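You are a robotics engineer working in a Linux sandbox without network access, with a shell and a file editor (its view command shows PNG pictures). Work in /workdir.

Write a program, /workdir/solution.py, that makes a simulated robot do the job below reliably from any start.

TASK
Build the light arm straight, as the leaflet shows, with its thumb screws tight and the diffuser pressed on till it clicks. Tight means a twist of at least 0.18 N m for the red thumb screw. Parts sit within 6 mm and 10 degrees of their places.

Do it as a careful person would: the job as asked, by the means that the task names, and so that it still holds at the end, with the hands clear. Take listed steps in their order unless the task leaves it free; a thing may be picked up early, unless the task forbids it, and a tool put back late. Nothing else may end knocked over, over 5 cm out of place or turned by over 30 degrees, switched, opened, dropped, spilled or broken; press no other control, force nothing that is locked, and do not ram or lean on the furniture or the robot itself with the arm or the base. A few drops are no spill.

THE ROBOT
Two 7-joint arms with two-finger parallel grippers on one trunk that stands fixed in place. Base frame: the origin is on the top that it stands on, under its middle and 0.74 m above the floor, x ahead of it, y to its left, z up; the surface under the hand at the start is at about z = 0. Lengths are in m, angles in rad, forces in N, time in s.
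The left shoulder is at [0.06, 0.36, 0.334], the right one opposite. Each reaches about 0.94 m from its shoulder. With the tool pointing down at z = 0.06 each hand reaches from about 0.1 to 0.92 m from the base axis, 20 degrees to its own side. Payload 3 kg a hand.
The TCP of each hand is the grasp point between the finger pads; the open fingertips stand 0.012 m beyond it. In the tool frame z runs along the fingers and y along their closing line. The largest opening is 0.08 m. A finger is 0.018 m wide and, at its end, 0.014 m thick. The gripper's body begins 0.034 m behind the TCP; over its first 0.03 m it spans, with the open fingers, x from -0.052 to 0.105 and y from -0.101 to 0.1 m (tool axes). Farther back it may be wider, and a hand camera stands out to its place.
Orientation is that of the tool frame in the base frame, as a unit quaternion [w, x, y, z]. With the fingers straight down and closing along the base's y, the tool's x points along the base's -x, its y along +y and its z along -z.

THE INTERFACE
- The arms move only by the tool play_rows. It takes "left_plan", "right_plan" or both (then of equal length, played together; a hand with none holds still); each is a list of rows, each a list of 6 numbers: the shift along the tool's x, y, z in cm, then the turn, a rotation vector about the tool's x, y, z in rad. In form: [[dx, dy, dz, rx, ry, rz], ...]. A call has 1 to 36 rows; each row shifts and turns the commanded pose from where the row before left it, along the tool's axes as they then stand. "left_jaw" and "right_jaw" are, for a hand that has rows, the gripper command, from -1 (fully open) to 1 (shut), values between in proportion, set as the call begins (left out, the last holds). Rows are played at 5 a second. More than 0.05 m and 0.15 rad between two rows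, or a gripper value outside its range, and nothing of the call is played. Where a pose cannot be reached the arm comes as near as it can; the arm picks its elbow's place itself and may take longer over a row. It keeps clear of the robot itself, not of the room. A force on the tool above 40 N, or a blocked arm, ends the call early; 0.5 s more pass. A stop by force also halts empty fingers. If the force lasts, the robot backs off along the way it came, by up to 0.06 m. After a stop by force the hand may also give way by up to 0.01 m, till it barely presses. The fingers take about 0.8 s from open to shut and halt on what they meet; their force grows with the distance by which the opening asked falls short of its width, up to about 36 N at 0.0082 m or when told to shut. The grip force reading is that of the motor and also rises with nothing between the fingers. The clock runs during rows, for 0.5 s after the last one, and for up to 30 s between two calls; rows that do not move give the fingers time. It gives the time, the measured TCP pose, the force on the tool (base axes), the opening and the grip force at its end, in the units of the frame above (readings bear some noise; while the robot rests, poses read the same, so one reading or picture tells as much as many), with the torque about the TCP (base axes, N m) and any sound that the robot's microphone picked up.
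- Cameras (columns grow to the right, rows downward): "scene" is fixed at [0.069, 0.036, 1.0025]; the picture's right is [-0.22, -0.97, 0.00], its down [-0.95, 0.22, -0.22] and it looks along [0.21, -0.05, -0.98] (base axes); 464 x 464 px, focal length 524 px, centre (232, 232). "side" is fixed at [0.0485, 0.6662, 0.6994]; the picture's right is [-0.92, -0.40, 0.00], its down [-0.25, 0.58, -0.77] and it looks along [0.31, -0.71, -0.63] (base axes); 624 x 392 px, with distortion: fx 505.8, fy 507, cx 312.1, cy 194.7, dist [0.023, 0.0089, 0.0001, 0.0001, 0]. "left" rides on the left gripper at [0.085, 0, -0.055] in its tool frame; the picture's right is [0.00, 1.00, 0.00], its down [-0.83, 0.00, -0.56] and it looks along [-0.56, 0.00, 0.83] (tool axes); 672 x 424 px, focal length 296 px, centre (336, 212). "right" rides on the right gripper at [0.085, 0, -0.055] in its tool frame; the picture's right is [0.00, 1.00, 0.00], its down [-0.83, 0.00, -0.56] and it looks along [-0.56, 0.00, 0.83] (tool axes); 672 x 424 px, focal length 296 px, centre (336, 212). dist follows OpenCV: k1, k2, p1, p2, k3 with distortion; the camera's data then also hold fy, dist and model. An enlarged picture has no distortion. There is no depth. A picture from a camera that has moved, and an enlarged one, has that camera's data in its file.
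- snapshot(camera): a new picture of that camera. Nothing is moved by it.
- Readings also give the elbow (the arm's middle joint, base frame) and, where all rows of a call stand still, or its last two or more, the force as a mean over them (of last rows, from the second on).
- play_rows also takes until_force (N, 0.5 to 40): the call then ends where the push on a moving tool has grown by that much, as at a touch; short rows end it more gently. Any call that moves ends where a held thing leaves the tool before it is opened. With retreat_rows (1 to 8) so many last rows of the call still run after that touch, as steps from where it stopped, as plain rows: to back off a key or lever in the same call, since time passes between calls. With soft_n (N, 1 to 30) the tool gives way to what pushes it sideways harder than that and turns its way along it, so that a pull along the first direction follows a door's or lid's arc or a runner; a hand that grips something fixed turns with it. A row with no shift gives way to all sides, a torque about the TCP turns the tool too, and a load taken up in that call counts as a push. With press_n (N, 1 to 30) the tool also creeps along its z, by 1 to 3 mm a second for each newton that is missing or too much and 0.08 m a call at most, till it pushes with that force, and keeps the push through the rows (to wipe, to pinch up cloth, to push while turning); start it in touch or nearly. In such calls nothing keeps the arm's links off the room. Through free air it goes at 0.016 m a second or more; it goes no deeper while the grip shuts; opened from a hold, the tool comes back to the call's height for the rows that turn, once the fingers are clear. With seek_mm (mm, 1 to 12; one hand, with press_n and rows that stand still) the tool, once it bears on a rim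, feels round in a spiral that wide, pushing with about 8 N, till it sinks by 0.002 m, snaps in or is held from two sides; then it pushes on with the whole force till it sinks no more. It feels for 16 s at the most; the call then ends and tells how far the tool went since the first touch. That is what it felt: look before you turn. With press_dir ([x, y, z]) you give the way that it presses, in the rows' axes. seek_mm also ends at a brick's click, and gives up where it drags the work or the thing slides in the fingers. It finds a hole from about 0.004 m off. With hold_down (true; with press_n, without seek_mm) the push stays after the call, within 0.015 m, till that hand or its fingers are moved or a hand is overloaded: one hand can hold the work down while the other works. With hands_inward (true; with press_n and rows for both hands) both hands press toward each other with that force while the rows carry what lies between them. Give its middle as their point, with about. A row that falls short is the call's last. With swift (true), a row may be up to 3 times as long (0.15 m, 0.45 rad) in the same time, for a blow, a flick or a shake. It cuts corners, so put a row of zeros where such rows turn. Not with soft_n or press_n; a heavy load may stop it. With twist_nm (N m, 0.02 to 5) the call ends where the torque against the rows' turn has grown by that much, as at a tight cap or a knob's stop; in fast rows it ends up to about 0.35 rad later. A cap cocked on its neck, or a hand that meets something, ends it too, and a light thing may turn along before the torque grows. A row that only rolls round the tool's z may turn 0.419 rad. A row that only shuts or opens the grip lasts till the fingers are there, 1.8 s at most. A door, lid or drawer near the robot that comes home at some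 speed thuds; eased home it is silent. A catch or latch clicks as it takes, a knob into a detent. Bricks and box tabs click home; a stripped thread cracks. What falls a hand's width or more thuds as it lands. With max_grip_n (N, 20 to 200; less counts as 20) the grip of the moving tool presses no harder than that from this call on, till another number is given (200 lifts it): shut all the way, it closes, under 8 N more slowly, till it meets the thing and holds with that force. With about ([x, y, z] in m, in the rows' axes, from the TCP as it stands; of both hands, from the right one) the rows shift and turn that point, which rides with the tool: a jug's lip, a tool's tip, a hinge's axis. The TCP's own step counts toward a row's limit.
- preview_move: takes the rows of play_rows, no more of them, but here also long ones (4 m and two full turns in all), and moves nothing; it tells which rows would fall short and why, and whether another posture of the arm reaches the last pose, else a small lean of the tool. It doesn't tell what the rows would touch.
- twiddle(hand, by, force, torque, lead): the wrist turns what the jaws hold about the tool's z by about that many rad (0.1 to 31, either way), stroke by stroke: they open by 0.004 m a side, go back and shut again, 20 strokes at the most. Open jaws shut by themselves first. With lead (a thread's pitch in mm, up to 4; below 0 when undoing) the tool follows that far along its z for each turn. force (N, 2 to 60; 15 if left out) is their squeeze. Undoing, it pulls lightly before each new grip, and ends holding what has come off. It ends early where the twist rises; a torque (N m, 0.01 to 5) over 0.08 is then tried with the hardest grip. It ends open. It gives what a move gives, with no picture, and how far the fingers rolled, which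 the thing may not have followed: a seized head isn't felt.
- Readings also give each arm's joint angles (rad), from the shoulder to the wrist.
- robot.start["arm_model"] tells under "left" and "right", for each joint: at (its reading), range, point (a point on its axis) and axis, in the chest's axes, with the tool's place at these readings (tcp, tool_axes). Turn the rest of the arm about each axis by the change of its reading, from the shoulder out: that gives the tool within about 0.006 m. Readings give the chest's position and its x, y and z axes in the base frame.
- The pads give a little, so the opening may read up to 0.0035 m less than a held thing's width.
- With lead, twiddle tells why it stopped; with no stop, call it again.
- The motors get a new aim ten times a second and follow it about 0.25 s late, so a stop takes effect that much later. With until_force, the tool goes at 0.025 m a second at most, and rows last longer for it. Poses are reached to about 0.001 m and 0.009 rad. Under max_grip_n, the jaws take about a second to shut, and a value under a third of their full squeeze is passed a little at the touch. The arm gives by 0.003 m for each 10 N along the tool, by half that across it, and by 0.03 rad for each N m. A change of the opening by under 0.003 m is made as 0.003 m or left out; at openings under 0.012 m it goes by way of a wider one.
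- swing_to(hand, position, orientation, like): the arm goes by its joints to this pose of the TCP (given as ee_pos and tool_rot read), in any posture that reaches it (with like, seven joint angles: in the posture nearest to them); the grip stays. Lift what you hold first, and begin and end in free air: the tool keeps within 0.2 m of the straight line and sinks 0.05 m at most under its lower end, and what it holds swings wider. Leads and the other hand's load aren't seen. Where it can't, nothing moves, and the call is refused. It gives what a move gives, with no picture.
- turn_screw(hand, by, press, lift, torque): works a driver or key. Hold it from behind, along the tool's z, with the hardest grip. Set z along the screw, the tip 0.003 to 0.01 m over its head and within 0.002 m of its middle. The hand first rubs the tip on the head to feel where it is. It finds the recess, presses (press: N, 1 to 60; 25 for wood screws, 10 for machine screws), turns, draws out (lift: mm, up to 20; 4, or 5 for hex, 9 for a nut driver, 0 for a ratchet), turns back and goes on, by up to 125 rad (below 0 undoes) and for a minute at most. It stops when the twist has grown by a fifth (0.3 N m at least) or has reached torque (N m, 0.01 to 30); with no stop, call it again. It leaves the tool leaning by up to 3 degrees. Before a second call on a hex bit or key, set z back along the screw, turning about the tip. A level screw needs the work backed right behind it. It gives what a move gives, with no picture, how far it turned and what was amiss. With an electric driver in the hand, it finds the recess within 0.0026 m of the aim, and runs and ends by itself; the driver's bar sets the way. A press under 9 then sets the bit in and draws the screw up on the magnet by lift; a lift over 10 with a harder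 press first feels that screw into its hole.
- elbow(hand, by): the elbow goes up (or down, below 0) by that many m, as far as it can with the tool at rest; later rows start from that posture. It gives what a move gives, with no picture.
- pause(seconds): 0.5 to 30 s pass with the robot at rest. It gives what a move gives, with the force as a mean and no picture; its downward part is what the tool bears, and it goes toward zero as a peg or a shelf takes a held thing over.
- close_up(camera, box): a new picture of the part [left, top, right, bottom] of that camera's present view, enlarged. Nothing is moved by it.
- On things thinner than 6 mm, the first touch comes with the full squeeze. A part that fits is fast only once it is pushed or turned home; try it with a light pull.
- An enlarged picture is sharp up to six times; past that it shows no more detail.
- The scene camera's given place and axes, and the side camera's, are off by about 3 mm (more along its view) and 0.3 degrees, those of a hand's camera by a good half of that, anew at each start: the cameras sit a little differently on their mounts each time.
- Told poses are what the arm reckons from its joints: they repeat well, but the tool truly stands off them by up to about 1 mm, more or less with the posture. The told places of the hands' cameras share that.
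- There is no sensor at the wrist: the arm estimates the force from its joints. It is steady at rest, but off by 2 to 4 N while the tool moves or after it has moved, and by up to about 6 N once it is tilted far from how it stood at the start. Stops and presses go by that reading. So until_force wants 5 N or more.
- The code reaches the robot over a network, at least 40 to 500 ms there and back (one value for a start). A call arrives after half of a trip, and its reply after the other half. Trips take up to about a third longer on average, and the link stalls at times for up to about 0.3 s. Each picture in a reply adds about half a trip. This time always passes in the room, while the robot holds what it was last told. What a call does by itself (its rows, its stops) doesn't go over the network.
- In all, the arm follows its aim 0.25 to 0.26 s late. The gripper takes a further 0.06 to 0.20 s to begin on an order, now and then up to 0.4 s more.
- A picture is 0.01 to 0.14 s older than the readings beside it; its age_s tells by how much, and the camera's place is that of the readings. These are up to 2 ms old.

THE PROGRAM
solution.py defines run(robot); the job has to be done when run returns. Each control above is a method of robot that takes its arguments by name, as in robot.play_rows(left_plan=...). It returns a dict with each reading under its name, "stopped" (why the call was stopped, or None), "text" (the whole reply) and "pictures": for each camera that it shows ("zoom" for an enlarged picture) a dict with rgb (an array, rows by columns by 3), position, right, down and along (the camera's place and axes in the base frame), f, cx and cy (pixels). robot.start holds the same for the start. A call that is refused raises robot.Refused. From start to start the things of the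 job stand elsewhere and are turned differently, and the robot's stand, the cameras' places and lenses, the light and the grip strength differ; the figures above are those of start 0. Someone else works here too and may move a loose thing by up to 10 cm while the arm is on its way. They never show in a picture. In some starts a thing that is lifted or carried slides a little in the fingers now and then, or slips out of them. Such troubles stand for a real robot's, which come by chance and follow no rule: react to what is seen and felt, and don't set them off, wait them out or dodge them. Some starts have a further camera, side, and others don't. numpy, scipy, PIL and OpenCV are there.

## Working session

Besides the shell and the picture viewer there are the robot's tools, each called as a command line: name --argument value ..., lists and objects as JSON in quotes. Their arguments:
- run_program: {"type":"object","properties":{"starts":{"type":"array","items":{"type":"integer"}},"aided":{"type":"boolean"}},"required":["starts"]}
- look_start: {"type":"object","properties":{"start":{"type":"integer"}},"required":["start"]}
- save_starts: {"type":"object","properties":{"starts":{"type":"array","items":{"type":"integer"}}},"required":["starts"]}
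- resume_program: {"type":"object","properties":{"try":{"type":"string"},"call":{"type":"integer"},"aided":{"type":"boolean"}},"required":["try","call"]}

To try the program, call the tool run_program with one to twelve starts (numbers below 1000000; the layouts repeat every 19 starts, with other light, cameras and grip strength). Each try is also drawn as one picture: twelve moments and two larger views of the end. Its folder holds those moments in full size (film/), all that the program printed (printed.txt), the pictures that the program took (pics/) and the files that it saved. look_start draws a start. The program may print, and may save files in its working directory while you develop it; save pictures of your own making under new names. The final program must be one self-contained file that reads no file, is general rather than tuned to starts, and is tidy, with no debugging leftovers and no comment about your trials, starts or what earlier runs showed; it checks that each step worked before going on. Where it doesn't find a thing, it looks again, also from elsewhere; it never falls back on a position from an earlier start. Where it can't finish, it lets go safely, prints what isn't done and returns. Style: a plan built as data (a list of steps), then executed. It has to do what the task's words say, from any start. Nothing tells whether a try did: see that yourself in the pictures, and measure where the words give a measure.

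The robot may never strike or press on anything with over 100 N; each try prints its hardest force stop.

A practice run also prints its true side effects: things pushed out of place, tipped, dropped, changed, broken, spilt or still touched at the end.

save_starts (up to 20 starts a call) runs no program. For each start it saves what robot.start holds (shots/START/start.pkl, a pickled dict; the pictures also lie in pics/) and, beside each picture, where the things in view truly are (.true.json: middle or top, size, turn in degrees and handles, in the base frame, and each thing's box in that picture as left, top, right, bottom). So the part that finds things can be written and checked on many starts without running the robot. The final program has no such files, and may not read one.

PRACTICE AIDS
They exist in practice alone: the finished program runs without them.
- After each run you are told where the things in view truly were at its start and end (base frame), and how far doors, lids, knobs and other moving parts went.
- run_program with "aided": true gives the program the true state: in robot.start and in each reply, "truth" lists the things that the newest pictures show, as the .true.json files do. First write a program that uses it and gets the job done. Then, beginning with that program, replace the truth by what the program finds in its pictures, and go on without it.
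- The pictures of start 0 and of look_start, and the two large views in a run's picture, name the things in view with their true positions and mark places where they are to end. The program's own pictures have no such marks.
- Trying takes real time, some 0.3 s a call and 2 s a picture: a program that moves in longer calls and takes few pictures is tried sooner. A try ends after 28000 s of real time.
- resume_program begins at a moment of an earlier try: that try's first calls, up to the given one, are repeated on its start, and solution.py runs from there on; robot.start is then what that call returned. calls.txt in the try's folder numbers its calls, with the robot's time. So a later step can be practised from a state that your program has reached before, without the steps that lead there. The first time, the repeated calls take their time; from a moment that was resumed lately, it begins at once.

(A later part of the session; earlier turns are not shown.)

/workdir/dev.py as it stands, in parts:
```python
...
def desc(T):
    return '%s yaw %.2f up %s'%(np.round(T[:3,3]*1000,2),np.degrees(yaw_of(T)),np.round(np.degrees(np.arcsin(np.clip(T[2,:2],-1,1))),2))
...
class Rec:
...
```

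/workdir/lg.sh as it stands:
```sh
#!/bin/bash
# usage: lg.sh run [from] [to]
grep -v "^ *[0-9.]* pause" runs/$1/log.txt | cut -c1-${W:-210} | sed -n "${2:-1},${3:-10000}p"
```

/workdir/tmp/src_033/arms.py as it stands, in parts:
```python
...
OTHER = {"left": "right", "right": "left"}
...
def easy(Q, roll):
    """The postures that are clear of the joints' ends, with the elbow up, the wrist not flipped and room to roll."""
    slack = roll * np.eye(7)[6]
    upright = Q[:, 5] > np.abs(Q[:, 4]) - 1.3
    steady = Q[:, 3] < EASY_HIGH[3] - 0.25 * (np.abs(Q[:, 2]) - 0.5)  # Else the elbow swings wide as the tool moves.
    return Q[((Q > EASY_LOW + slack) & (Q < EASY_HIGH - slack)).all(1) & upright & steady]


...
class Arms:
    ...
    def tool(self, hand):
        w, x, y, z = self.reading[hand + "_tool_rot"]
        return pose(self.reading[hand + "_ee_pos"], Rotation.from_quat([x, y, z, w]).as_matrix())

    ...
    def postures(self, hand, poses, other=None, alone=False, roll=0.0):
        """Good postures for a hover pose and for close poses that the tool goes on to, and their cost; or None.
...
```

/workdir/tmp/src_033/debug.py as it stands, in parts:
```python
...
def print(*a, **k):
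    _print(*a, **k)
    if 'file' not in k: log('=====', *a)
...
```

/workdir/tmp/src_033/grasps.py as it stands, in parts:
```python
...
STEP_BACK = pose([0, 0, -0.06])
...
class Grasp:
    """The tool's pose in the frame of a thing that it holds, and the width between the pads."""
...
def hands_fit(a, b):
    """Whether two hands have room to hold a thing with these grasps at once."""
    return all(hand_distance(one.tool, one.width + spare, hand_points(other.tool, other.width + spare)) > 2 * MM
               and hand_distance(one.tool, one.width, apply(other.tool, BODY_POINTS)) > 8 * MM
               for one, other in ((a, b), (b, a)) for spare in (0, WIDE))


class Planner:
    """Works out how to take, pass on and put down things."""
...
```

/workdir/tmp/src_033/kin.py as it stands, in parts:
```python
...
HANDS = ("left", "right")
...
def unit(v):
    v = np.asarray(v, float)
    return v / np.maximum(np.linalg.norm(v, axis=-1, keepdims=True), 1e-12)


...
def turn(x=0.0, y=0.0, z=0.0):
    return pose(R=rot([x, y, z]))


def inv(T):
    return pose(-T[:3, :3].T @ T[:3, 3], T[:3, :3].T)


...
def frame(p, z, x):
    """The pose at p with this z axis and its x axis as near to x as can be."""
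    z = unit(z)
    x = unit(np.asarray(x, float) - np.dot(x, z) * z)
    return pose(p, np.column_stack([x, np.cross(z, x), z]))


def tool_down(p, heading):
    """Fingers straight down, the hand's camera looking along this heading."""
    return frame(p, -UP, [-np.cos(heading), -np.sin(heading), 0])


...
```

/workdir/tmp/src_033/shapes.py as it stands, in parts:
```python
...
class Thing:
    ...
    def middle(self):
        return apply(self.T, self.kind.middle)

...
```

View /workdir/tmp/sheet121_2.png

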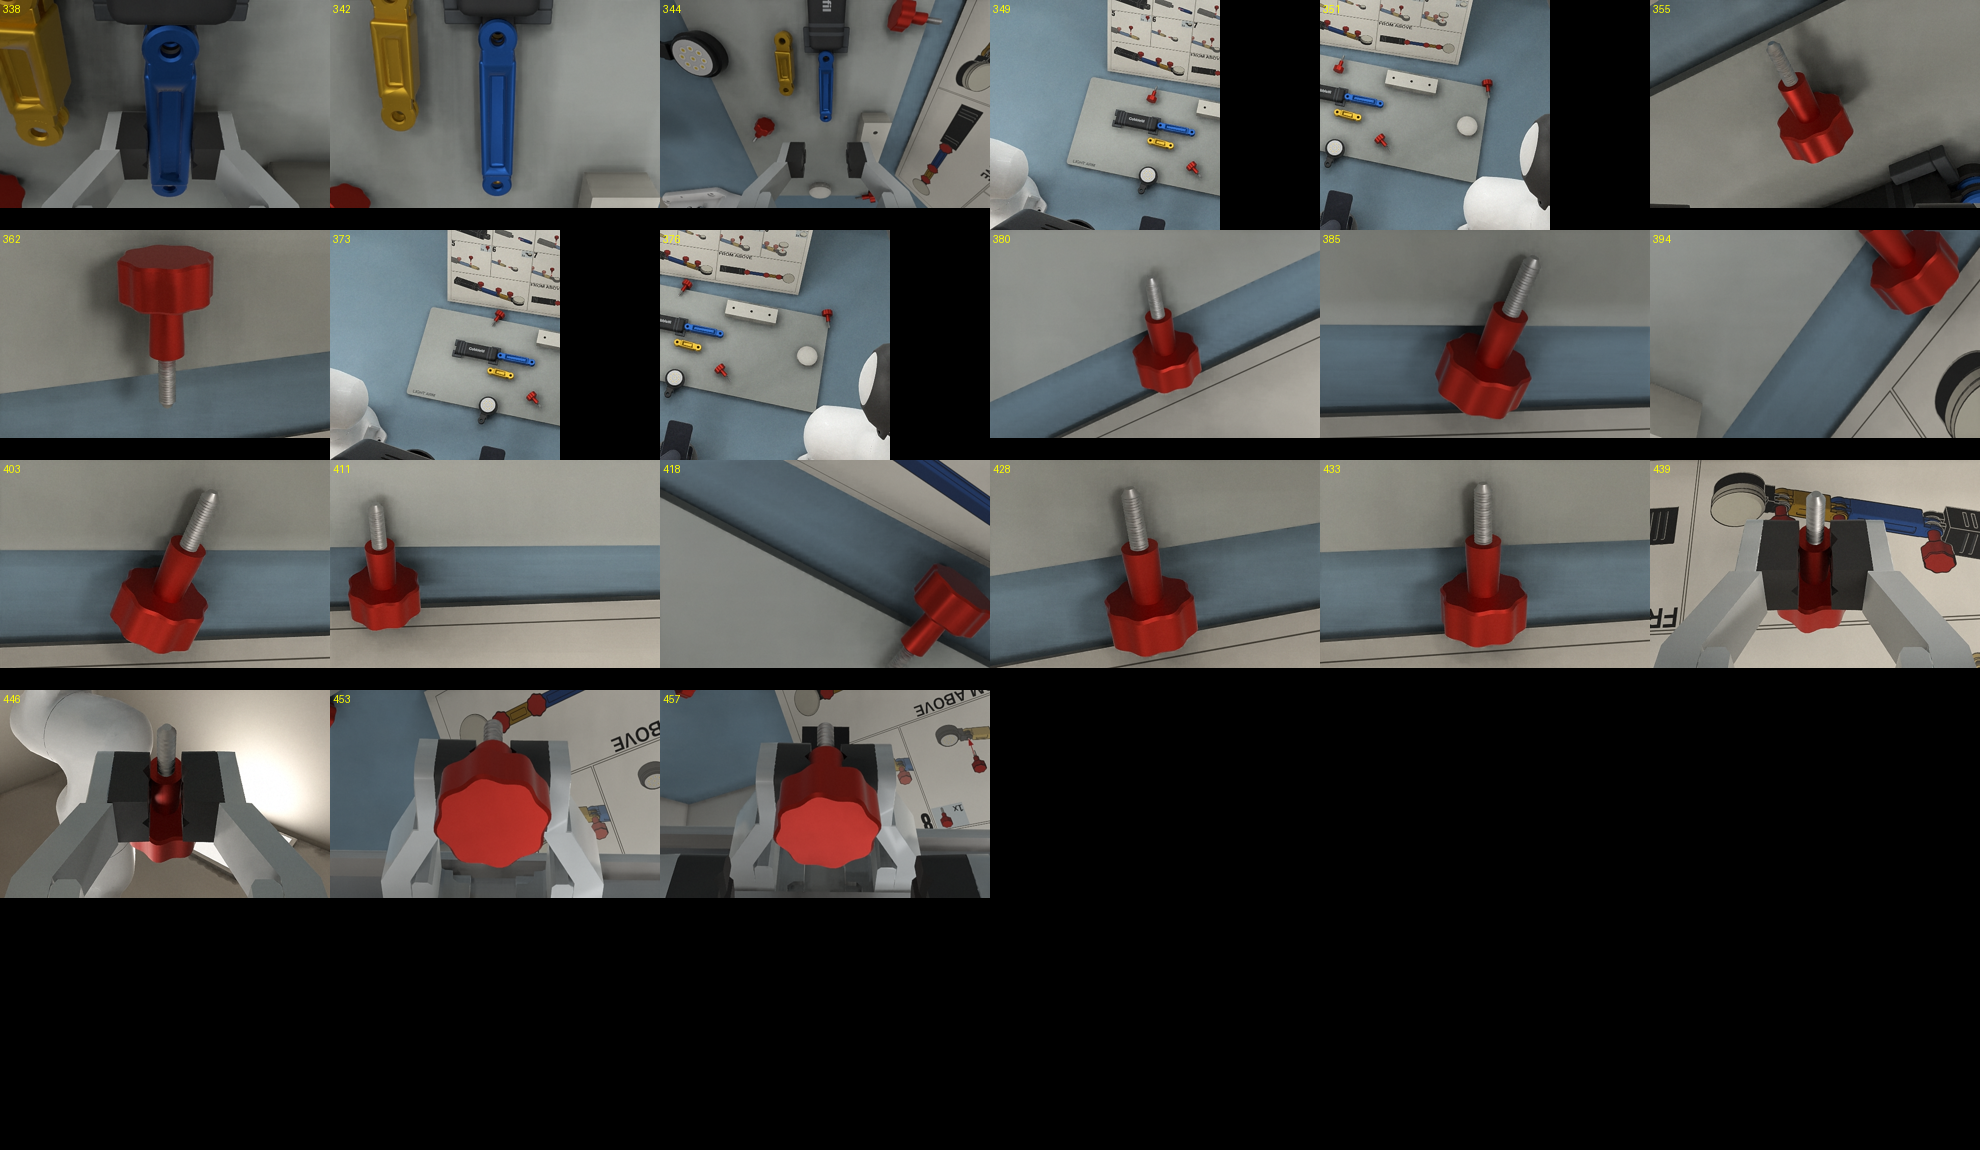

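```bash
cd /workdir && W=190 ./lg.sh 034_start126 | grep -v "head pan\|identify\|MEETING\|swing_to\|play_rows\| view " | awk '/Done: slide the long/{p=1} p{print} /Done: stand the first/{exit}' | head -90
```

```text
===== Done: slide the long blue arm into the grip
SURVEY
SURVEYED thumb [441. -65.  25.]; thumb [ 335. -318.   24.]; thumb [456. -26.   9.]; gold [227. 105.  17.]; lamp [ 269. -295.   16.]; diffuser [ 135. -216.    8.] [1.9s cpu]
INSPECT red thumb screw [446.42 -66.43   2.86] yaw -30.63 up [ 0.257 -0.065 -0.964]
INSPECTED [1.4s cpu]
PICKING red thumb screw goal: right tool [445.5 -65.8  30.2] z [ 0.01 -0.01 -1.  ] y [ 0.01  1.   -0.01] lean 1 open 24 cost 0.38 | grasp [ -0.  -0. -30.] z [0. 0. 1.] w 10.0 [61.6s cpu]
REFIT True red thumb screw share 0.91 (1) [444.42 -65.47   0.59] yaw 22.94 up [ 0.009  0.002 -1.   ] moved [-1.37  0.3   0.35] 0.4deg [0.1s cpu]
HELD True red thumb screw share 0.93 (1) [443.93 -66.1   85.84] yaw 22.80 up [ 0.002 -0.003 -1.   ] moved [-0.15 -0.09  0.24] 0.5deg hold [ 0.3  -0.06 29.75] axis [0.007 0.001 1.   ] [0.1s c
ASIDE right tool [224.9   0.1  37.8] z [-0.    0.01 -1.  ] y [-0.93 -0.37 -0.  ] lean 0 open 23 cost 0.43 | grasp [  0.1  -0.1 -29.8] z [0.01 0.   1.  ] w 9.1 [0.4s cpu]
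HELD True red thumb screw share 0.97 (1) [224.13   0.01  84.59] yaw 134.94 up [ 0.008  0.015 -1.   ] moved [-1.23  0.1  -0.76] 0.9deg hold [-0.54  0.84 30.52] axis [-0.006 -0.008  1.   ] [0.
INSPECT red thumb screw [224.4   -0.16   8.29] yaw 134.93 up [ 0.007 -0.001 -1.   ]
INSPECTED [0.8s cpu]
PICKING red thumb screw goal: left tool [227.3  -0.9  38.2] z [-0.01  0.01 -1.  ] y [ 0.98 -0.22 -0.01] lean 1 open 24 cost 0.46 | grasp [ -0.   0. -30.] z [ 0. -0.  1.] w 10.0 [10.3s cpu]
REFIT True red thumb screw share 0.91 (1) [227.03   0.22   8.37] yaw -0.03 up [-0.001  0.012 -1.   ] moved [-0.23  1.39  0.13] 1.2deg [0.1s cpu]
HELD True red thumb screw share 0.95 (1) [227.17   0.22  83.85] yaw -0.03 up [-0.002  0.006 -1.   ] moved [ 0.6  -1.05 -0.15] 0.4deg hold [-0.75  0.75 30.16] axis [ 0.006 -0.003  1.   ] [0.1
ASIDE left tool [223.8   0.3  38.2] z [ 0.01 -0.   -1.  ] y [0.85 0.53 0.  ] lean 0 open 23 cost 0.43 | grasp [ -0.6  -1.1 -30.2] z [0.   0.01 1.  ] w 9.3 [0.4s cpu]
HELD True red thumb screw share 0.94 (1) [224.7    0.25  84.94] yaw 44.70 up [ 0.003  0.002 -1.   ] moved [-0.31 -0.34  0.19] 0.1deg hold [-0.9   0.34 29.97] axis [ 0.005 -0.002  1.   ] [0.1
INSPECT red thumb screw [225.04   0.01   8.33] yaw 45.05 up [-0.002 -0.001 -1.   ]
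INSPECTED [0.8s cpu]
PICKING red thumb screw goal: right tool [225.1  -0.5  37.8] z [-0.   -0.01 -1.  ] y [-0.56 -0.83  0.01] lean 0 open 24 cost 0.46 | grasp [ -0.  -0. -30.] z [0. 0. 1.] w 10.0 [9.9s cpu]
REFIT True red thumb screw share 0.92 (1) [224.75  -0.66   8.29] yaw -0.06 up [-0.004 -0.003 -1.   ] moved [-0.19 -0.21  0.51] 0.5deg [0.1s cpu]
HELD True red thumb screw share 0.96 (1) [223.12  -0.58  83.94] yaw -0.24 up [ 0.007 -0.01  -1.   ] moved [-1.35 -0.15 -0.56] 0.6deg hold [-1.01  0.68 30.56] axis [ 0.001 -0.009  1.   ] [0.1
ASIDE right tool [226.4   0.2  38.6] z [-0.01 -0.01 -1.  ] y [-0.55 -0.83  0.01] lean 1 open 23 cost 0.41 | grasp [  1.4  -0.2 -30.6] z [-0.01  0.01  1.  ] w 9.3 [0.5s cpu]
HELD True red thumb screw share 0.96 (1) [225.44   0.43  84.01] yaw -0.43 up [ 0.007 -0.006 -1.   ] moved [ 0.59  0.08 -0.04] 0.5deg hold [-0.5   0.12 30.59] axis [ 0.004 -0.016  1.   ] [0.1
INSPECT red thumb screw [224.66   0.03   7.91] yaw -0.07 up [ 0.  0. -1.]
INSPECTED [0.9s cpu]
PICKING red thumb screw goal: left tool [227.4  -0.9  38. ] z [-0.01  0.01 -1.  ] y [ 0.98 -0.21 -0.01] lean 1 open 24 cost 0.47 | grasp [ -0.   0. -30.] z [ 0. -0.  1.] w 10.0 [8.7s cpu]
REFIT True red thumb screw share 0.91 (1) [226.87   0.24   8.35] yaw 0.41 up [-0.001  0.012 -1.   ] moved [-0.48  1.38  0.34] 1.2deg [0.1s cpu]
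HELD True red thumb screw share 0.96 (1) [227.52   0.04  84.15] yaw 0.14 up [-0.002  0.013 -1.   ] moved [ 0.64 -1.18 -0.46] 0.5deg hold [-1.11  0.77 30.47] axis [-0.004 -0.004  1.   ] [0.1s
ASIDE left tool [224.3   1.2  38.5] z [ 0.01  0.   -1.  ] y [ 0.98 -0.21  0.  ] lean 0 open 23 cost 0.42 | grasp [ -0.7  -1.2 -30.5] z [ 0.01 -0.    1.  ] w 9.3 [0.4s cpu]
HELD True red thumb screw share 0.96 (1) [225.28   0.81  84.97] yaw 0.08 up [-0.004 -0.006 -1.   ] moved [0.04 0.34 0.04] 0.5deg hold [-0.6   0.68 30.43] axis [ 0.003 -0.007  1.   ] [0.1s cp
INSPECT red thumb screw [225.29  -0.14   8.08] yaw 0.16 up [ 0.002 -0.001 -1.   ]
INSPECTED [0.8s cpu]
PICKING red thumb screw goal: right tool [224.2  -0.5  38. ] z [-0.   -0.01 -1.  ] y [-0.08 -1.    0.01] lean 0 open 24 cost 0.46 | grasp [ -0.  -0. -30.] z [0. 0. 1.] w 10.0 [8.6s cpu]
REFIT True red thumb screw share 0.94 (1) [224.11  -0.81   8.22] yaw 0.14 up [-0.006  0.001 -1.   ] moved [ 0.03 -0.3   0.25] 0.4deg [0.1s cpu]
HELD True red thumb screw share 0.96 (1) [223.2   -1.32  84.42] yaw 0.20 up [ 0.004  0.004 -1.   ] moved [-1.14 -0.19 -0.48] 0.6deg hold [-0.89  0.21 30.49] axis [ 0.01  -0.003  1.   ] [0.1s
ASIDE right tool [225.7   1.   38.5] z [-0.01 -0.01 -1.  ] y [ 0.65 -0.76  0.  ] lean 1 open 23 cost 0.42 | grasp [  1.2  -0.2 -30.5] z [-0.01  0.    1.  ] w 9.1 [0.4s cpu]
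HELD True red thumb screw share 0.94 (1) [225.07  -0.26  84.79] yaw 45.01 up [-0.005  0.007 -1.   ] moved [-0.04  0.09 -0.14] 0.3deg hold [-0.89  0.17 30.63] axis [ 0.009 -0.     1.   ] [0.1
===== Trying to stand the first thumb screw in its joint: no grip is found that brings the red thumb screw to its place
SURVEY
SURVEYED thumb [225.  -0.  31.]; thumb [ 335. -319.   24.]; thumb [457. -27.   9.]; gold [227. 105.  17.]; lamp [ 269. -295.   16.]; diffuser [ 135. -216.    8.] [1.8s cpu]
INSPECT red thumb screw [226.36  -0.23   8.76] yaw -0.65 up [ 0.075  0.009 -0.997]
INSPECTED [0.7s cpu]
PICKING red thumb screw goal: right tool [226.9  -1.2  38.2] z [-0.01  0.01 -1.  ] y [-0.94 -0.33  0.01] lean 1 open 24 cost 0.50 | grasp [ -0.  -0. -30.] z [0. 0. 1.] w 10.0 [9.4s cpu]
REFIT True red thumb screw share 0.96 (1) [225.05  -0.51   8.29] yaw 0.78 up [-0.    -0.005 -1.   ] moved [-1.79  0.56  0.11] 0.5deg [0.1s cpu]
HELD True red thumb screw share 0.94 (1) [224.48   0.03  84.4 ] yaw 0.58 up [ 0.002 -0.011 -1.   ] moved [-0.57  0.09 -0.6 ] 0.6deg hold [-0.49  0.38 30.6 ] axis [-0.009 -0.006  1.   ] [0.1s
ASIDE right tool [225.4   0.4  38.6] z [ 0.01 -0.01 -1.  ] y [-0.44 -0.9   0.01] lean 1 open 23 cost 0.47 | grasp [  0.6   0.  -30.6] z [-0.    0.01  1.  ] w 9.1 [0.4s cpu]
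HELD True red thumb screw share 0.97 (1) [224.58  -0.04  84.45] yaw 45.20 up [-0.001  0.006 -1.   ] moved [-0.96  0.06 -0.35] 0.5deg hold [-1.21  0.84 30.95] axis [-0.002 -0.002  1.   ] [0.1
INSPECT red thumb screw [225.15  -0.12   7.66] yaw 45.20 up [-0.003 -0.002 -1.   ]
INSPECTED [0.8s cpu]
PICKING red thumb screw goal: left tool [227.7  -1.2  38.1] z [-0.    0.01 -1.  ] y [-0.94 -0.35 -0.  ] lean 1 open 24 cost 0.55 | grasp [  0.  -0. -30.] z [-0.  0.  1.] w 10.0 [9.1s cpu]
REFIT True red thumb screw share 0.97 (1) [227.44  -1.09   8.19] yaw 45.37 up [ 0.006 -0.005 -1.   ] moved [-0.27 -0.15  0.05] 0.3deg [0.1s cpu]
HELD True red thumb screw share 0.93 (1) [227.44  -1.05  85.54] yaw 45.50 up [ 0.006 -0.01  -1.   ] moved [ 0.5  -0.38  0.44] 0.3deg hold [ 0.44 -0.27 29.56] axis [-0.004  0.003  1.   ] [0.1
HELD True red thumb screw share 0.96 (1) [296.05 -15.12 149.45] yaw -0.06 up [-0.415  0.91  -0.008] moved [ 0.32 -0.26 -0.83] 0.5deg hold [-0.57 -0.54 29.82] axis [-0.012  0.005  1.   ] [0.1
OFFERED True red thumb screw share 0.93 (1) [294.74 -15.97 148.65] yaw -0.59 up [-0.415  0.91   0.017] moved [-1.37 -0.85 -1.35] 1.6deg [0.1s cpu]
OFFERED True red thumb screw share 0.91 (1) [294.71 -15.58 148.44] yaw -0.94 up [-0.414  0.91   0.024] moved [ 0.05  0.39 -0.38] 0.3deg [0.1s cpu]
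HELD True red thumb screw share 0.95 (1) [294.15 -15.14 147.8 ] yaw -0.78 up [-0.41   0.912  0.02 ] moved [-0.55  0.46 -0.68] 0.6deg hold [-0.68 -0.67  1.48] axis [-0.004 -0.001 -1.   ] [0.1
FETCHED right tool [315.6  42.6  59.8] z [ 0.  0. -1.] y [-1.   -0.05 -0.  ] lean 0 open 38 cost 0.30 | grasp [0.2 0.9 1.5] z [ 0. -0. -1.] w 24.4 [22.9s cpu]
REFIT True long blue arm share 0.90 (1) [314.3    3.05   7.38] yaw -90.30 up [ 0.001 -0.     1.   ] moved [-1.76 -0.27 -0.62] 0.0deg [0.1s cpu]
     misfit 1.68 mm 0.18 deg [0.0s cpu]
HELD True red thumb screw share 0.95 (1) [315.4   42.06 112.34] yaw 149.35 up [-0.003  0.001  1.   ] moved [-1.38 -0.86 -1.48] 0.7deg hold [0.1  0.72 2.95] axis [-0.004 -0.003 -1.   ] [0.1s 
HELD True red thumb screw share 0.94 (1) [314.61  42.19  85.46] yaw 149.16 up [-0.003 -0.002  1.   ] moved [ 0.16 -0.21  0.72] 0.3deg hold [0.38 0.62 2.24] axis [-0.001 -0.    -1.   ] [0.1s 
REFIT True long blue arm share 0.89 (1) [314.26   3.19   7.84] yaw -90.19 up [0.001 0.    1.   ] moved [-0.05  0.16 -0.16] 0.1deg [0.1s cpu]
         >> stopped in row 5 (right hand): the force on the tool changed by as much as was asked; the commanded pose now lies on the row's line, as far along as the tool got
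         stopped: stopped in row 5 (right hand): the force on the tool changed by as much as was asked; the commanded pose now lies on the row's line, as far along as the tool got
===== Done: stand the first thumb screw in its joint
```

```bash
cd /workdir && grep -n "HELD True red" runs/034_start126/log.txt | head -16 | cut -c1-60; grep -B1 "HELD True red" runs/034_start126/log.txt | grep view | head -16 | tr '\n' ';'; grep -n "MEETING" runs/034_start126/log.txt | sed -n 1,400p | awk '{print $2,$3,$5}' | uniq -c | head -40
```

```text
366:HELD True red thumb screw share 0.93 (1) [443.93 -66.1  
372:HELD True red thumb screw share 0.97 (1) [224.13   0.01 
423:HELD True red thumb screw share 0.95 (1) [227.17   0.22 
429:HELD True red thumb screw share 0.94 (1) [224.7    0.25 
481:HELD True red thumb screw share 0.96 (1) [223.12  -0.58 
487:HELD True red thumb screw share 0.96 (1) [225.44   0.43 
536:HELD True red thumb screw share 0.96 (1) [227.52   0.04 
542:HELD True red thumb screw share 0.96 (1) [225.28   0.81 
592:HELD True red thumb screw share 0.96 (1) [223.2   -1.32 
598:HELD True red thumb screw share 0.94 (1) [225.07  -0.26 
666:HELD True red thumb screw share 0.94 (1) [224.48   0.03 
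672:HELD True red thumb screw share 0.97 (1) [224.58  -0.04 
722:HELD True red thumb screw share 0.93 (1) [227.44  -1.05 
730:HELD True red thumb screw share 0.96 (1) [296.05 -15.12 
747:HELD True red thumb screw share 0.95 (1) [294.15 -15.14 
758:HELD True red thumb screw share 0.95 (1) [315.4   42.06 
  view 27 right f 616;  view 28 right f 615;  view 31 left f 649;  view 32 left f 653;  view 35 right f 613;  view 36 right f 621;  view 39 left f 648;  view 40 left f 653;  view 43 right f 610;  view 44 right f 616;  view 49 right f 613;  view 50 right f 622;  view 53 left f 653;  view 54 left f 648;  view 57 right f 710;  view 59 right f 716;      1 left 0 180
      1 right 0 180
      1 left 0 170
      1 right 0 170
      1 left 0 180
      1 right 0 180
      1 left 0 180
      1 right 0 180
      1 left 0 170
      1 right 0 170
      1 left 0 160
      1 right 0 160
      1 left 0 160
      1 right 0 160
      1 left 0 160
      1 right 0 160
      1 left 0 160
      1 right 0 160
      1 left 0 160
      1 right 0 160
      1 left 0 160
      1 right 0 160
      1 left 0 170
      1 right 0 170
      1 left 0 180
      1 right 0 180
      1 left 0 180
      1 right 0 180
      1 left 0 170
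      1 right 0 170
      1 left 0 170
      1 right 0 170
      1 left 0 180
      1 right 0 180
      1 left 0 160
      1 right 0 160
      1 left 0 160
      1 right 0 160
      1 left 0 160
      1 right 0 160
```

```bash
cd /workdir && grep "MEETING" runs/034_start126/log.txt | awk '{print $2,$5,$3}' | sort | uniq -c | sort -k3,3n -k2 | head -60; sed -n 715,735p runs/034_start126/log.txt | cut -c1-220; for r in runs/03[02]_start*; do grep -h MEETING $r/log.txt; done | awk '{k=$5; n[k]++; if($3>0) ok[k]++} END{for(k in n) print k,n[k],ok[k]+0}' | sort -n
```

```text
      5 left 100 1
      1 left 100 2
      5 right 100 1
      1 right 100 2
      1 right 101 1
      1 left 110 0
      1 right 110 0
      2 left 140 0
      2 right 140 0
     32 left 150 0
     16 right 150 0
     48 left 160 0
     48 right 160 0
     13 left 170 0
      6 left 170 1
     13 right 170 0
      6 right 170 1
      1 left 179 0
      3 right 179 0
     57 left 180 0
     44 left 180 1
     52 right 180 0
     47 right 180 1
REFIT True red thumb screw share 0.97 (1) [227.44  -1.09   8.19] yaw 45.37 up [ 0.006 -0.005 -1.   ] moved [-0.27 -0.15  0.05] 0.3deg [0.1s cpu]
   587.0 play_rows left {'left_plan': 1} -> [227.2  -1.3 114.7] F[-0.4, -0.2, -0.8] w 0.0229 gf 0  (0.9s)
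   590.9 play_rows left {'left_plan': 4, 'until_force': 10} -> [227.1  -1.1  37.7] F[-1.0, 1.2, 0.0] w 0.0229 gf 0  (2.7s)
   592.4 play_rows left {'left_plan': 1, 'left_jaw': 1.0, 'max_grip_n': 200} -> [227.2  -0.9  37.8] F[-0.9, 1.2, 0.0] w 0.0086 gf 31  (1.6s)
   596.4 play_rows left {'left_plan': 7, 'until_force': 8} -> [227.   -1.  115.1] F[-1.1, 0.5, -2.0] w 0.0086 gf 32  (4.9s)
   597.8 pause right {'seconds': 0.5} -> [ 539.9 -380.1  349.5] F[0.0, 1.0, -2.0] w 0.0227 gf 0  (1.4s)
  view 53 left f 653
HELD True red thumb screw share 0.93 (1) [227.44  -1.05  85.54] yaw 45.50 up [ 0.006 -0.01  -1.   ] moved [ 0.5  -0.38  0.44] 0.3deg hold [ 0.44 -0.27 29.56] axis [-0.004  0.003  1.   ] [0.1s cpu]
MEETING left 1 spread 180 [ 0. -1.  0.] [0.2s cpu]
   601.2 swing_to left {} -> [250.3   8.2 178.3] F[-1.5, 0.1, -0.2] w 0.0086 gf 33 q[ 0.63 -0.12  0.35  2.63  0.53  0.79 -2.31] (4.1s)
   604.3 swing_to left {} -> [309.6  30.8 147.2] F[-1.7, 0.6, -1.4] w 0.0086 gf 32 q[ 0.38  0.11  0.19  2.65  1.44  1.06 -1.37] (4.0s)
   605.7 swing_to left {} -> [360.2   6.2 210.4] F[-1.5, 2.3, -2.9] w 0.0086 gf 32 q[ 0.35  0.05  0.18  2.57  1.55  1.17 -1.13] (1.8s)
   608.3 swing_to left {} -> [295.3  14.8 149.7] F[0.3, 0.4, -0.8] w 0.0086 gf 32 q[0.51 0.28 0.03 2.81 2.11 1.54 0.04] (3.3s)
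   610.0 pause right {'seconds': 0.5} -> [ 539.9 -380.2  349.5] F[0.1, 0.9, -2.1] w 0.0227 gf 0  (1.5s)
  view 54 left f 648
HELD True red thumb screw share 0.96 (1) [296.05 -15.12 149.45] yaw -0.06 up [-0.415  0.91  -0.008] moved [ 0.32 -0.26 -0.83] 0.5deg hold [-0.57 -0.54 29.82] axis [-0.012  0.005  1.   ] [0.1s cpu]
   611.9 play_rows right {'right_plan': 1, 'right_jaw': 0.015000000000000124} -> [ 539.9 -380.2  349.5] F[0.7, 1.0, -2.4] w 0.0397 gf 0  (1.8s)
   615.5 swing_to right {} -> [295.8 -76.8 148.8] F[3.7, 1.5, -0.6] w 0.0397 gf 0 q[ 0.    0.27  0.29  2.87  1.86  1.5  -0.17] (4.1s)
   617.2 pause right {'seconds': 0.5} -> [295.9 -76.7 148.9] F[3.7, 1.4, -0.7] w 0.0397 gf 0  (1.4s)
  view 55 right f 1285
OFFERED True red thumb screw share 0.93 (1) [294.74 -15.97 148.65] yaw -0.59 up [-0.415  0.91   0.017] moved [-1.37 -0.85 -1.35] 1.6deg [0.1s cpu]
89 1 1
90 143 143
92 6 6
93 2 2
95 10 10
96 7 7
98 4 4
100 697 606
101 28 28
103 1 1
110 77 43
111 1 1
120 12 0
130 1 0
170 10 10
179 5 5
180 64 64
```

```bash
cd /workdir && cat > tmp/m1.py <<'E'
exec(open('dev.py').read())
r=Rec('034_start126',35); w=r.world; a=r.arms; P=Planner(a,w)
print([ (t.kind.name,desc(t.T)) for t in w.loose][:3], w.board.middle)
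import collections
def study(giver,grasp,other,xs=(None,),ys=(0,),heights=(0.15,0.22),hs=(0,-25,25,-50,50),biases=(0,-0.3,0.3)):
    A,B=grasp.tool[:3,2],other.tool[:3,2]
    downs=([unit(A+B)] if A@B>-0.875 else [side*unit(np.cross(grasp.tool[:3,1],A-B)) for side in (1,-1)])
    c=collections.Counter(); ok=[]
    for (k,down),x,y,height,h,bias in product(enumerate(downs),xs,ys,heights,hs,biases):
        heading=(np.pi/2 if giver=='left' else -np.pi/2)+np.radians(h)
        between=frame((grasp.tool[:3,3]+other.tool[:3,3])/2,down,A-B)
        T=tool_down([x or w.board.middle[0],y,height],heading)@turn(y=bias)@inv(between)
        give,take=T@grasp.tool,T@other.tool
        if not len(easy(postures(giver,give),0)): c['giver no ik']+=1; continue
        if not a.postures(giver,[give],alone=True): c['giver clear']+=1; continue
        first=a.postures(giver,[give,give@STEP_BACK],alone=True)
        if not first: c['giver back']+=1; continue
        if not len(easy(postures(OTHER[giver],take),0)) or not len(easy(postures(OTHER[giver],take@STEP_BACK),0)): c['taker no ik']+=1; continue
        second=a.postures(OTHER[giver],[take@STEP_BACK,take],other=first[0][0])
        if not second: c['taker clear']+=1; continue
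        ok.append((k,x,y,height,h,bias,round(first[1]+second[1],1)))
    return c,ok
g=Grasp(frame([0,0,-0.030],[0,0,1],[1,0,0]),0.01)
if __name__=='__main__':
  for giver in HANDS:
    for xs in (1,-1):
        o=Grasp(frame([0,0,0.001],[0,0,-1],[xs,0,0]),0.0254)
        print(giver,xs,hands_fit(g,o),*study(giver,g,o))
        t=time.time(); c,ok=study(giver,g,o,xs=(0.26,0.3,0.34,0.38),heights=(0.15,0.22,0.3),hs=(0,-25,25,-50,50,-70,70))
        print('   wide',c,len(ok),sorted(ok,key=lambda v:v[-1])[:12],time.time()-t)
E
python3 tmp/m1.py
```

```text
[('red thumb screw', '[224.33  -0.59  84.5 ] yaw 0.00 up [ 0.07 -0.22]'), ('red thumb screw', '[ 338.16 -322.54    2.53] yaw 0.30 up [ 7.85 10.92]'), ('red thumb screw', '[461.29  -5.19  15.01] yaw -87.31 up [69.94 -3.79]')] [ 0.2955 -0.0203  0.004 ]
left 1 True Counter({'giver no ik': 22, 'giver clear': 16, 'taker no ik': 11, 'giver back': 8, 'taker clear': 2}) [(1, None, 0, 0.15, 0, 0, np.float64(3.5))]
   wide Counter({'giver no ik': 166, 'giver clear': 165, 'taker no ik': 67, 'giver back': 66, 'taker clear': 15}) 25 [(1, 0.38, 0, 0.15, 0, 0, np.float64(2.8)), (0, 0.38, 0, 0.22, 0, 0, np.float64(3.0)), (1, 0.34, 0, 0.15, 0, 0, np.float64(3.0)), (0, 0.38, 0, 0.22, 0, -0.3, np.float64(3.1)), (0, 0.38, 0, 0.22, 0, 0.3, np.float64(3.1)), (1, 0.38, 0, 0.3, 0, -0.3, np.float64(3.1)), (1, 0.38, 0, 0.3, 0, 0.3, np.float64(3.1)), (0, 0.38, 0, 0.3, 0, 0.3, np.float64(3.2)), (1, 0.34, 0, 0.22, 0, -0.3, np.float64(3.2)), (1, 0.38, 0, 0.22, 0, 0, np.float64(3.2)), (1, 0.38, 0, 0.22, 0, -0.3, np.float64(3.2)), (1, 0.38, 0, 0.22, 0, 0.3, np.float64(3.2))] 1.9066481590270996
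left -1 True Counter({'giver no ik': 22, 'giver clear': 16, 'taker no ik': 11, 'giver back': 8, 'taker clear': 3}) []
   wide Counter({'giver no ik': 166, 'giver clear': 165, 'taker no ik': 67, 'giver back': 66, 'taker clear': 18}) 22 [(0, 0.38, 0, 0.22, 0, -0.3, np.float64(3.0)), (1, 0.38, 0, 0.22, 0, 0.3, np.float64(3.0)), (0, 0.38, 0, 0.22, 0, 0, np.float64(3.1)), (0, 0.38, 0, 0.3, 0, 0.3, np.float64(3.1)), (1, 0.38, 0, 0.22, 0, 0, np.float64(3.1)), (1, 0.38, 0, 0.3, 0, -0.3, np.float64(3.1)), (0, 0.34, 0, 0.22, 0, -0.3, np.float64(3.2)), (1, 0.38, 0, 0.3, 0, 0, np.float64(3.2)), (1, 0.38, 0, 0.3, 0, 0.3, np.float64(3.2)), (0, 0.34, 0, 0.22, 0, 0.3, np.float64(3.3)), (0, 0.38, 0, 0.22, 0, 0.3, np.float64(3.3)), (0, 0.38, 0, 0.3, 0, 0, np.float64(3.3))] 1.9892420768737793
right 1 True Counter({'giver no ik': 22, 'giver clear': 16, 'taker no ik': 11, 'giver back': 8, 'taker clear': 2}) [(1, None, 0, 0.15, 0, 0, np.float64(3.5))]
   wide Counter({'giver clear': 168, 'giver no ik': 166, 'giver back': 71, 'taker no ik': 59, 'taker clear': 15}) 25 [(1, 0.38, 0, 0.15, 0, 0, np.float64(2.8)), (0, 0.38, 0, 0.22, 0, 0, np.float64(3.0)), (1, 0.34, 0, 0.15, 0, 0, np.float64(3.0)), (0, 0.38, 0, 0.22, 0, -0.3, np.float64(3.1)), (0, 0.38, 0, 0.22, 0, 0.3, np.float64(3.1)), (1, 0.38, 0, 0.3, 0, -0.3, np.float64(3.1)), (1, 0.38, 0, 0.3, 0, 0.3, np.float64(3.1)), (0, 0.38, 0, 0.3, 0, 0.3, np.float64(3.2)), (1, 0.34, 0, 0.22, 0, -0.3, np.float64(3.2)), (1, 0.38, 0, 0.22, 0, 0, np.float64(3.2)), (1, 0.38, 0, 0.22, 0, -0.3, np.float64(3.2)), (1, 0.38, 0, 0.22, 0, 0.3, np.float64(3.2))] 2.037868022918701
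right -1 True Counter({'giver no ik': 22, 'giver clear': 16, 'taker no ik': 11, 'giver back': 8, 'taker clear': 3}) []
   wide Counter({'giver clear': 168, 'giver no ik': 166, 'giver back': 71, 'taker no ik': 59, 'taker clear': 18}) 22 [(0, 0.38, 0, 0.22, 0, -0.3, np.float64(3.0)), (1, 0.38, 0, 0.22, 0, 0.3, np.float64(3.0)), (0, 0.38, 0, 0.22, 0, 0, np.float64(3.1)), (0, 0.38, 0, 0.3, 0, 0.3, np.float64(3.1)), (1, 0.38, 0, 0.22, 0, 0, np.float64(3.1)), (1, 0.38, 0, 0.3, 0, -0.3, np.float64(3.1)), (0, 0.34, 0, 0.22, 0, -0.3, np.float64(3.2)), (1, 0.38, 0, 0.3, 0, 0, np.float64(3.2)), (1, 0.38, 0, 0.3, 0, 0.3, np.float64(3.2)), (0, 0.34, 0, 0.22, 0, 0.3, np.float64(3.3)), (0, 0.38, 0, 0.22, 0, 0.3, np.float64(3.3)), (0, 0.38, 0, 0.3, 0, 0, np.float64(3.3))] 1.9842565059661865
```

```bash
cd /workdir && cat > tmp/m2.py <<'E'
src=open('tmp/m1.py').read().split("if __name__")[0]
exec(src)
for run,n in (('034_start126',35),('034_start132',20),('034_start121',34),('032_start113',20),('032_start116',20),('032_start117',20)):
    r=Rec(run,n); w=r.world; a=r.arms
    print(run,w.board.middle,'leaflet',desc(w.leaflet.T))
    cases={'180':(g,Grasp(frame([0,0,0.001],[0,0,-1],[1,0,0]),0.0254)),'180b':(g,Grasp(frame([0,0,0.001],[0,0,-1],[-1,0,0]),0.0254))}
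    for sx in (1,-1):
        for ox in (1,-1):
            cases['100 %d %d'%(sx,ox)]=(Grasp(frame([0.007,0,-0.022],[-1,0,0],[0,0,sx]),0.01),Grasp(frame([-0.002,0,0.0005],[0.17,0,-0.985],[ox,0,0]),0.0254))
    for name,(A,B) in cases.items():
        print('  ',name,hands_fit(A,B),[[len(study(giver,A,B,xs=(w.board.middle[0]+d,))[1]) for giver in HANDS] for d in (0,0.025,0.045,0.065)])
E
python3 tmp/m2.py
```

```text
[('red thumb screw', '[224.33  -0.59  84.5 ] yaw 0.00 up [ 0.07 -0.22]'), ('red thumb screw', '[ 338.16 -322.54    2.53] yaw 0.30 up [ 7.85 10.92]'), ('red thumb screw', '[461.29  -5.19  15.01] yaw -87.31 up [69.94 -3.79]')] [ 0.2955 -0.0203  0.004 ]
034_start126 [ 0.2955 -0.0203  0.004 ] leaflet [468.87 -62.68   0.01] yaw -0.01 up [-0. -0.]
   180 True [[1, 1], [2, 2], [5, 5], [6, 6]]
   180b True [[0, 0], [0, 0], [4, 4], [4, 4]]
   100 1 1 False [[1, 1], [6, 6], [5, 5], [7, 7]]
   100 1 -1 False [[1, 1], [5, 5], [6, 6], [7, 7]]
   100 -1 1 False [[2, 2], [7, 7], [5, 5], [7, 7]]
   100 -1 -1 False [[2, 2], [7, 7], [6, 6], [7, 7]]
034_start132 [0.2947 0.0798 0.004 ] leaflet [462.07  75.22   0.04] yaw 0.38 up [ 0.01 -0.  ]
   180 True [[1, 1], [2, 2], [5, 5], [6, 6]]
   180b True [[0, 0], [0, 0], [4, 4], [4, 4]]
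   100 1 1 False [[0, 1], [5, 4], [4, 5], [7, 7]]
   100 1 -1 False [[0, 1], [4, 3], [4, 5], [7, 7]]
   100 -1 1 False [[0, 1], [6, 5], [4, 5], [7, 7]]
   100 -1 -1 False [[0, 1], [6, 5], [5, 6], [7, 7]]
034_start121 [ 0.2939 -0.0196  0.004 ] leaflet [446.81   4.05   0.01] yaw 2.51 up [-0.  0.]
   180 True [[1, 1], [2, 2], [5, 5], [6, 6]]
   180b True [[0, 0], [0, 0], [4, 4], [4, 4]]
   100 1 1 False [[1, 1], [5, 6], [3, 3], [6, 6]]
   100 1 -1 False [[1, 1], [4, 5], [3, 3], [6, 6]]
   100 -1 1 False [[1, 1], [6, 7], [3, 3], [7, 7]]
   100 -1 -1 False [[1, 1], [6, 7], [4, 4], [7, 7]]
032_start113 [0.2949 0.0795 0.004 ] leaflet [463.21  74.95   0.04] yaw 0.38 up [ 0.01 -0.  ]
   180 True [[1, 1], [2, 2], [5, 5], [6, 6]]
   180b True [[0, 0], [0, 0], [4, 4], [4, 4]]
   100 1 1 False [[0, 1], [5, 4], [5, 5], [7, 7]]
   100 1 -1 False [[0, 1], [4, 3], [5, 5], [7, 7]]
   100 -1 1 False [[0, 1], [6, 5], [5, 5], [7, 7]]
   100 -1 -1 False [[0, 1], [6, 5], [6, 6], [7, 7]]
032_start116 [0.3445 0.0299 0.004 ] leaflet [483.97  16.16   0.02] yaw -0.07 up [ 0. -0.]
   180 True [[5, 5], [7, 7], [11, 11], [9, 9]]
   180b True [[4, 4], [6, 6], [10, 10], [8, 8]]
   100 1 1 False [[8, 8], [6, 6], [8, 8], [6, 6]]
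   100 1 -1 False [[7, 7], [8, 8], [8, 8], [7, 7]]
   100 -1 1 False [[9, 9], [6, 6], [8, 8], [5, 5]]
   100 -1 -1 False [[8, 8], [8, 8], [8, 8], [6, 6]]
032_start117 [0.3454 0.0792 0.004 ] leaflet [518.53 107.27   0.01] yaw 2.02 up [ 0. -0.]
   180 True [[5, 5], [7, 7], [11, 11], [9, 11]]
   180b True [[4, 4], [6, 6], [10, 10], [8, 10]]
   100 1 1 False [[7, 7], [9, 9], [10, 10], [6, 7]]
   100 1 -1 False [[7, 7], [10, 10], [10, 10], [7, 8]]
   100 -1 1 False [[8, 8], [9, 9], [10, 10], [6, 6]]
   100 -1 -1 False [[8, 8], [10, 10], [10, 10], [7, 7]]
```

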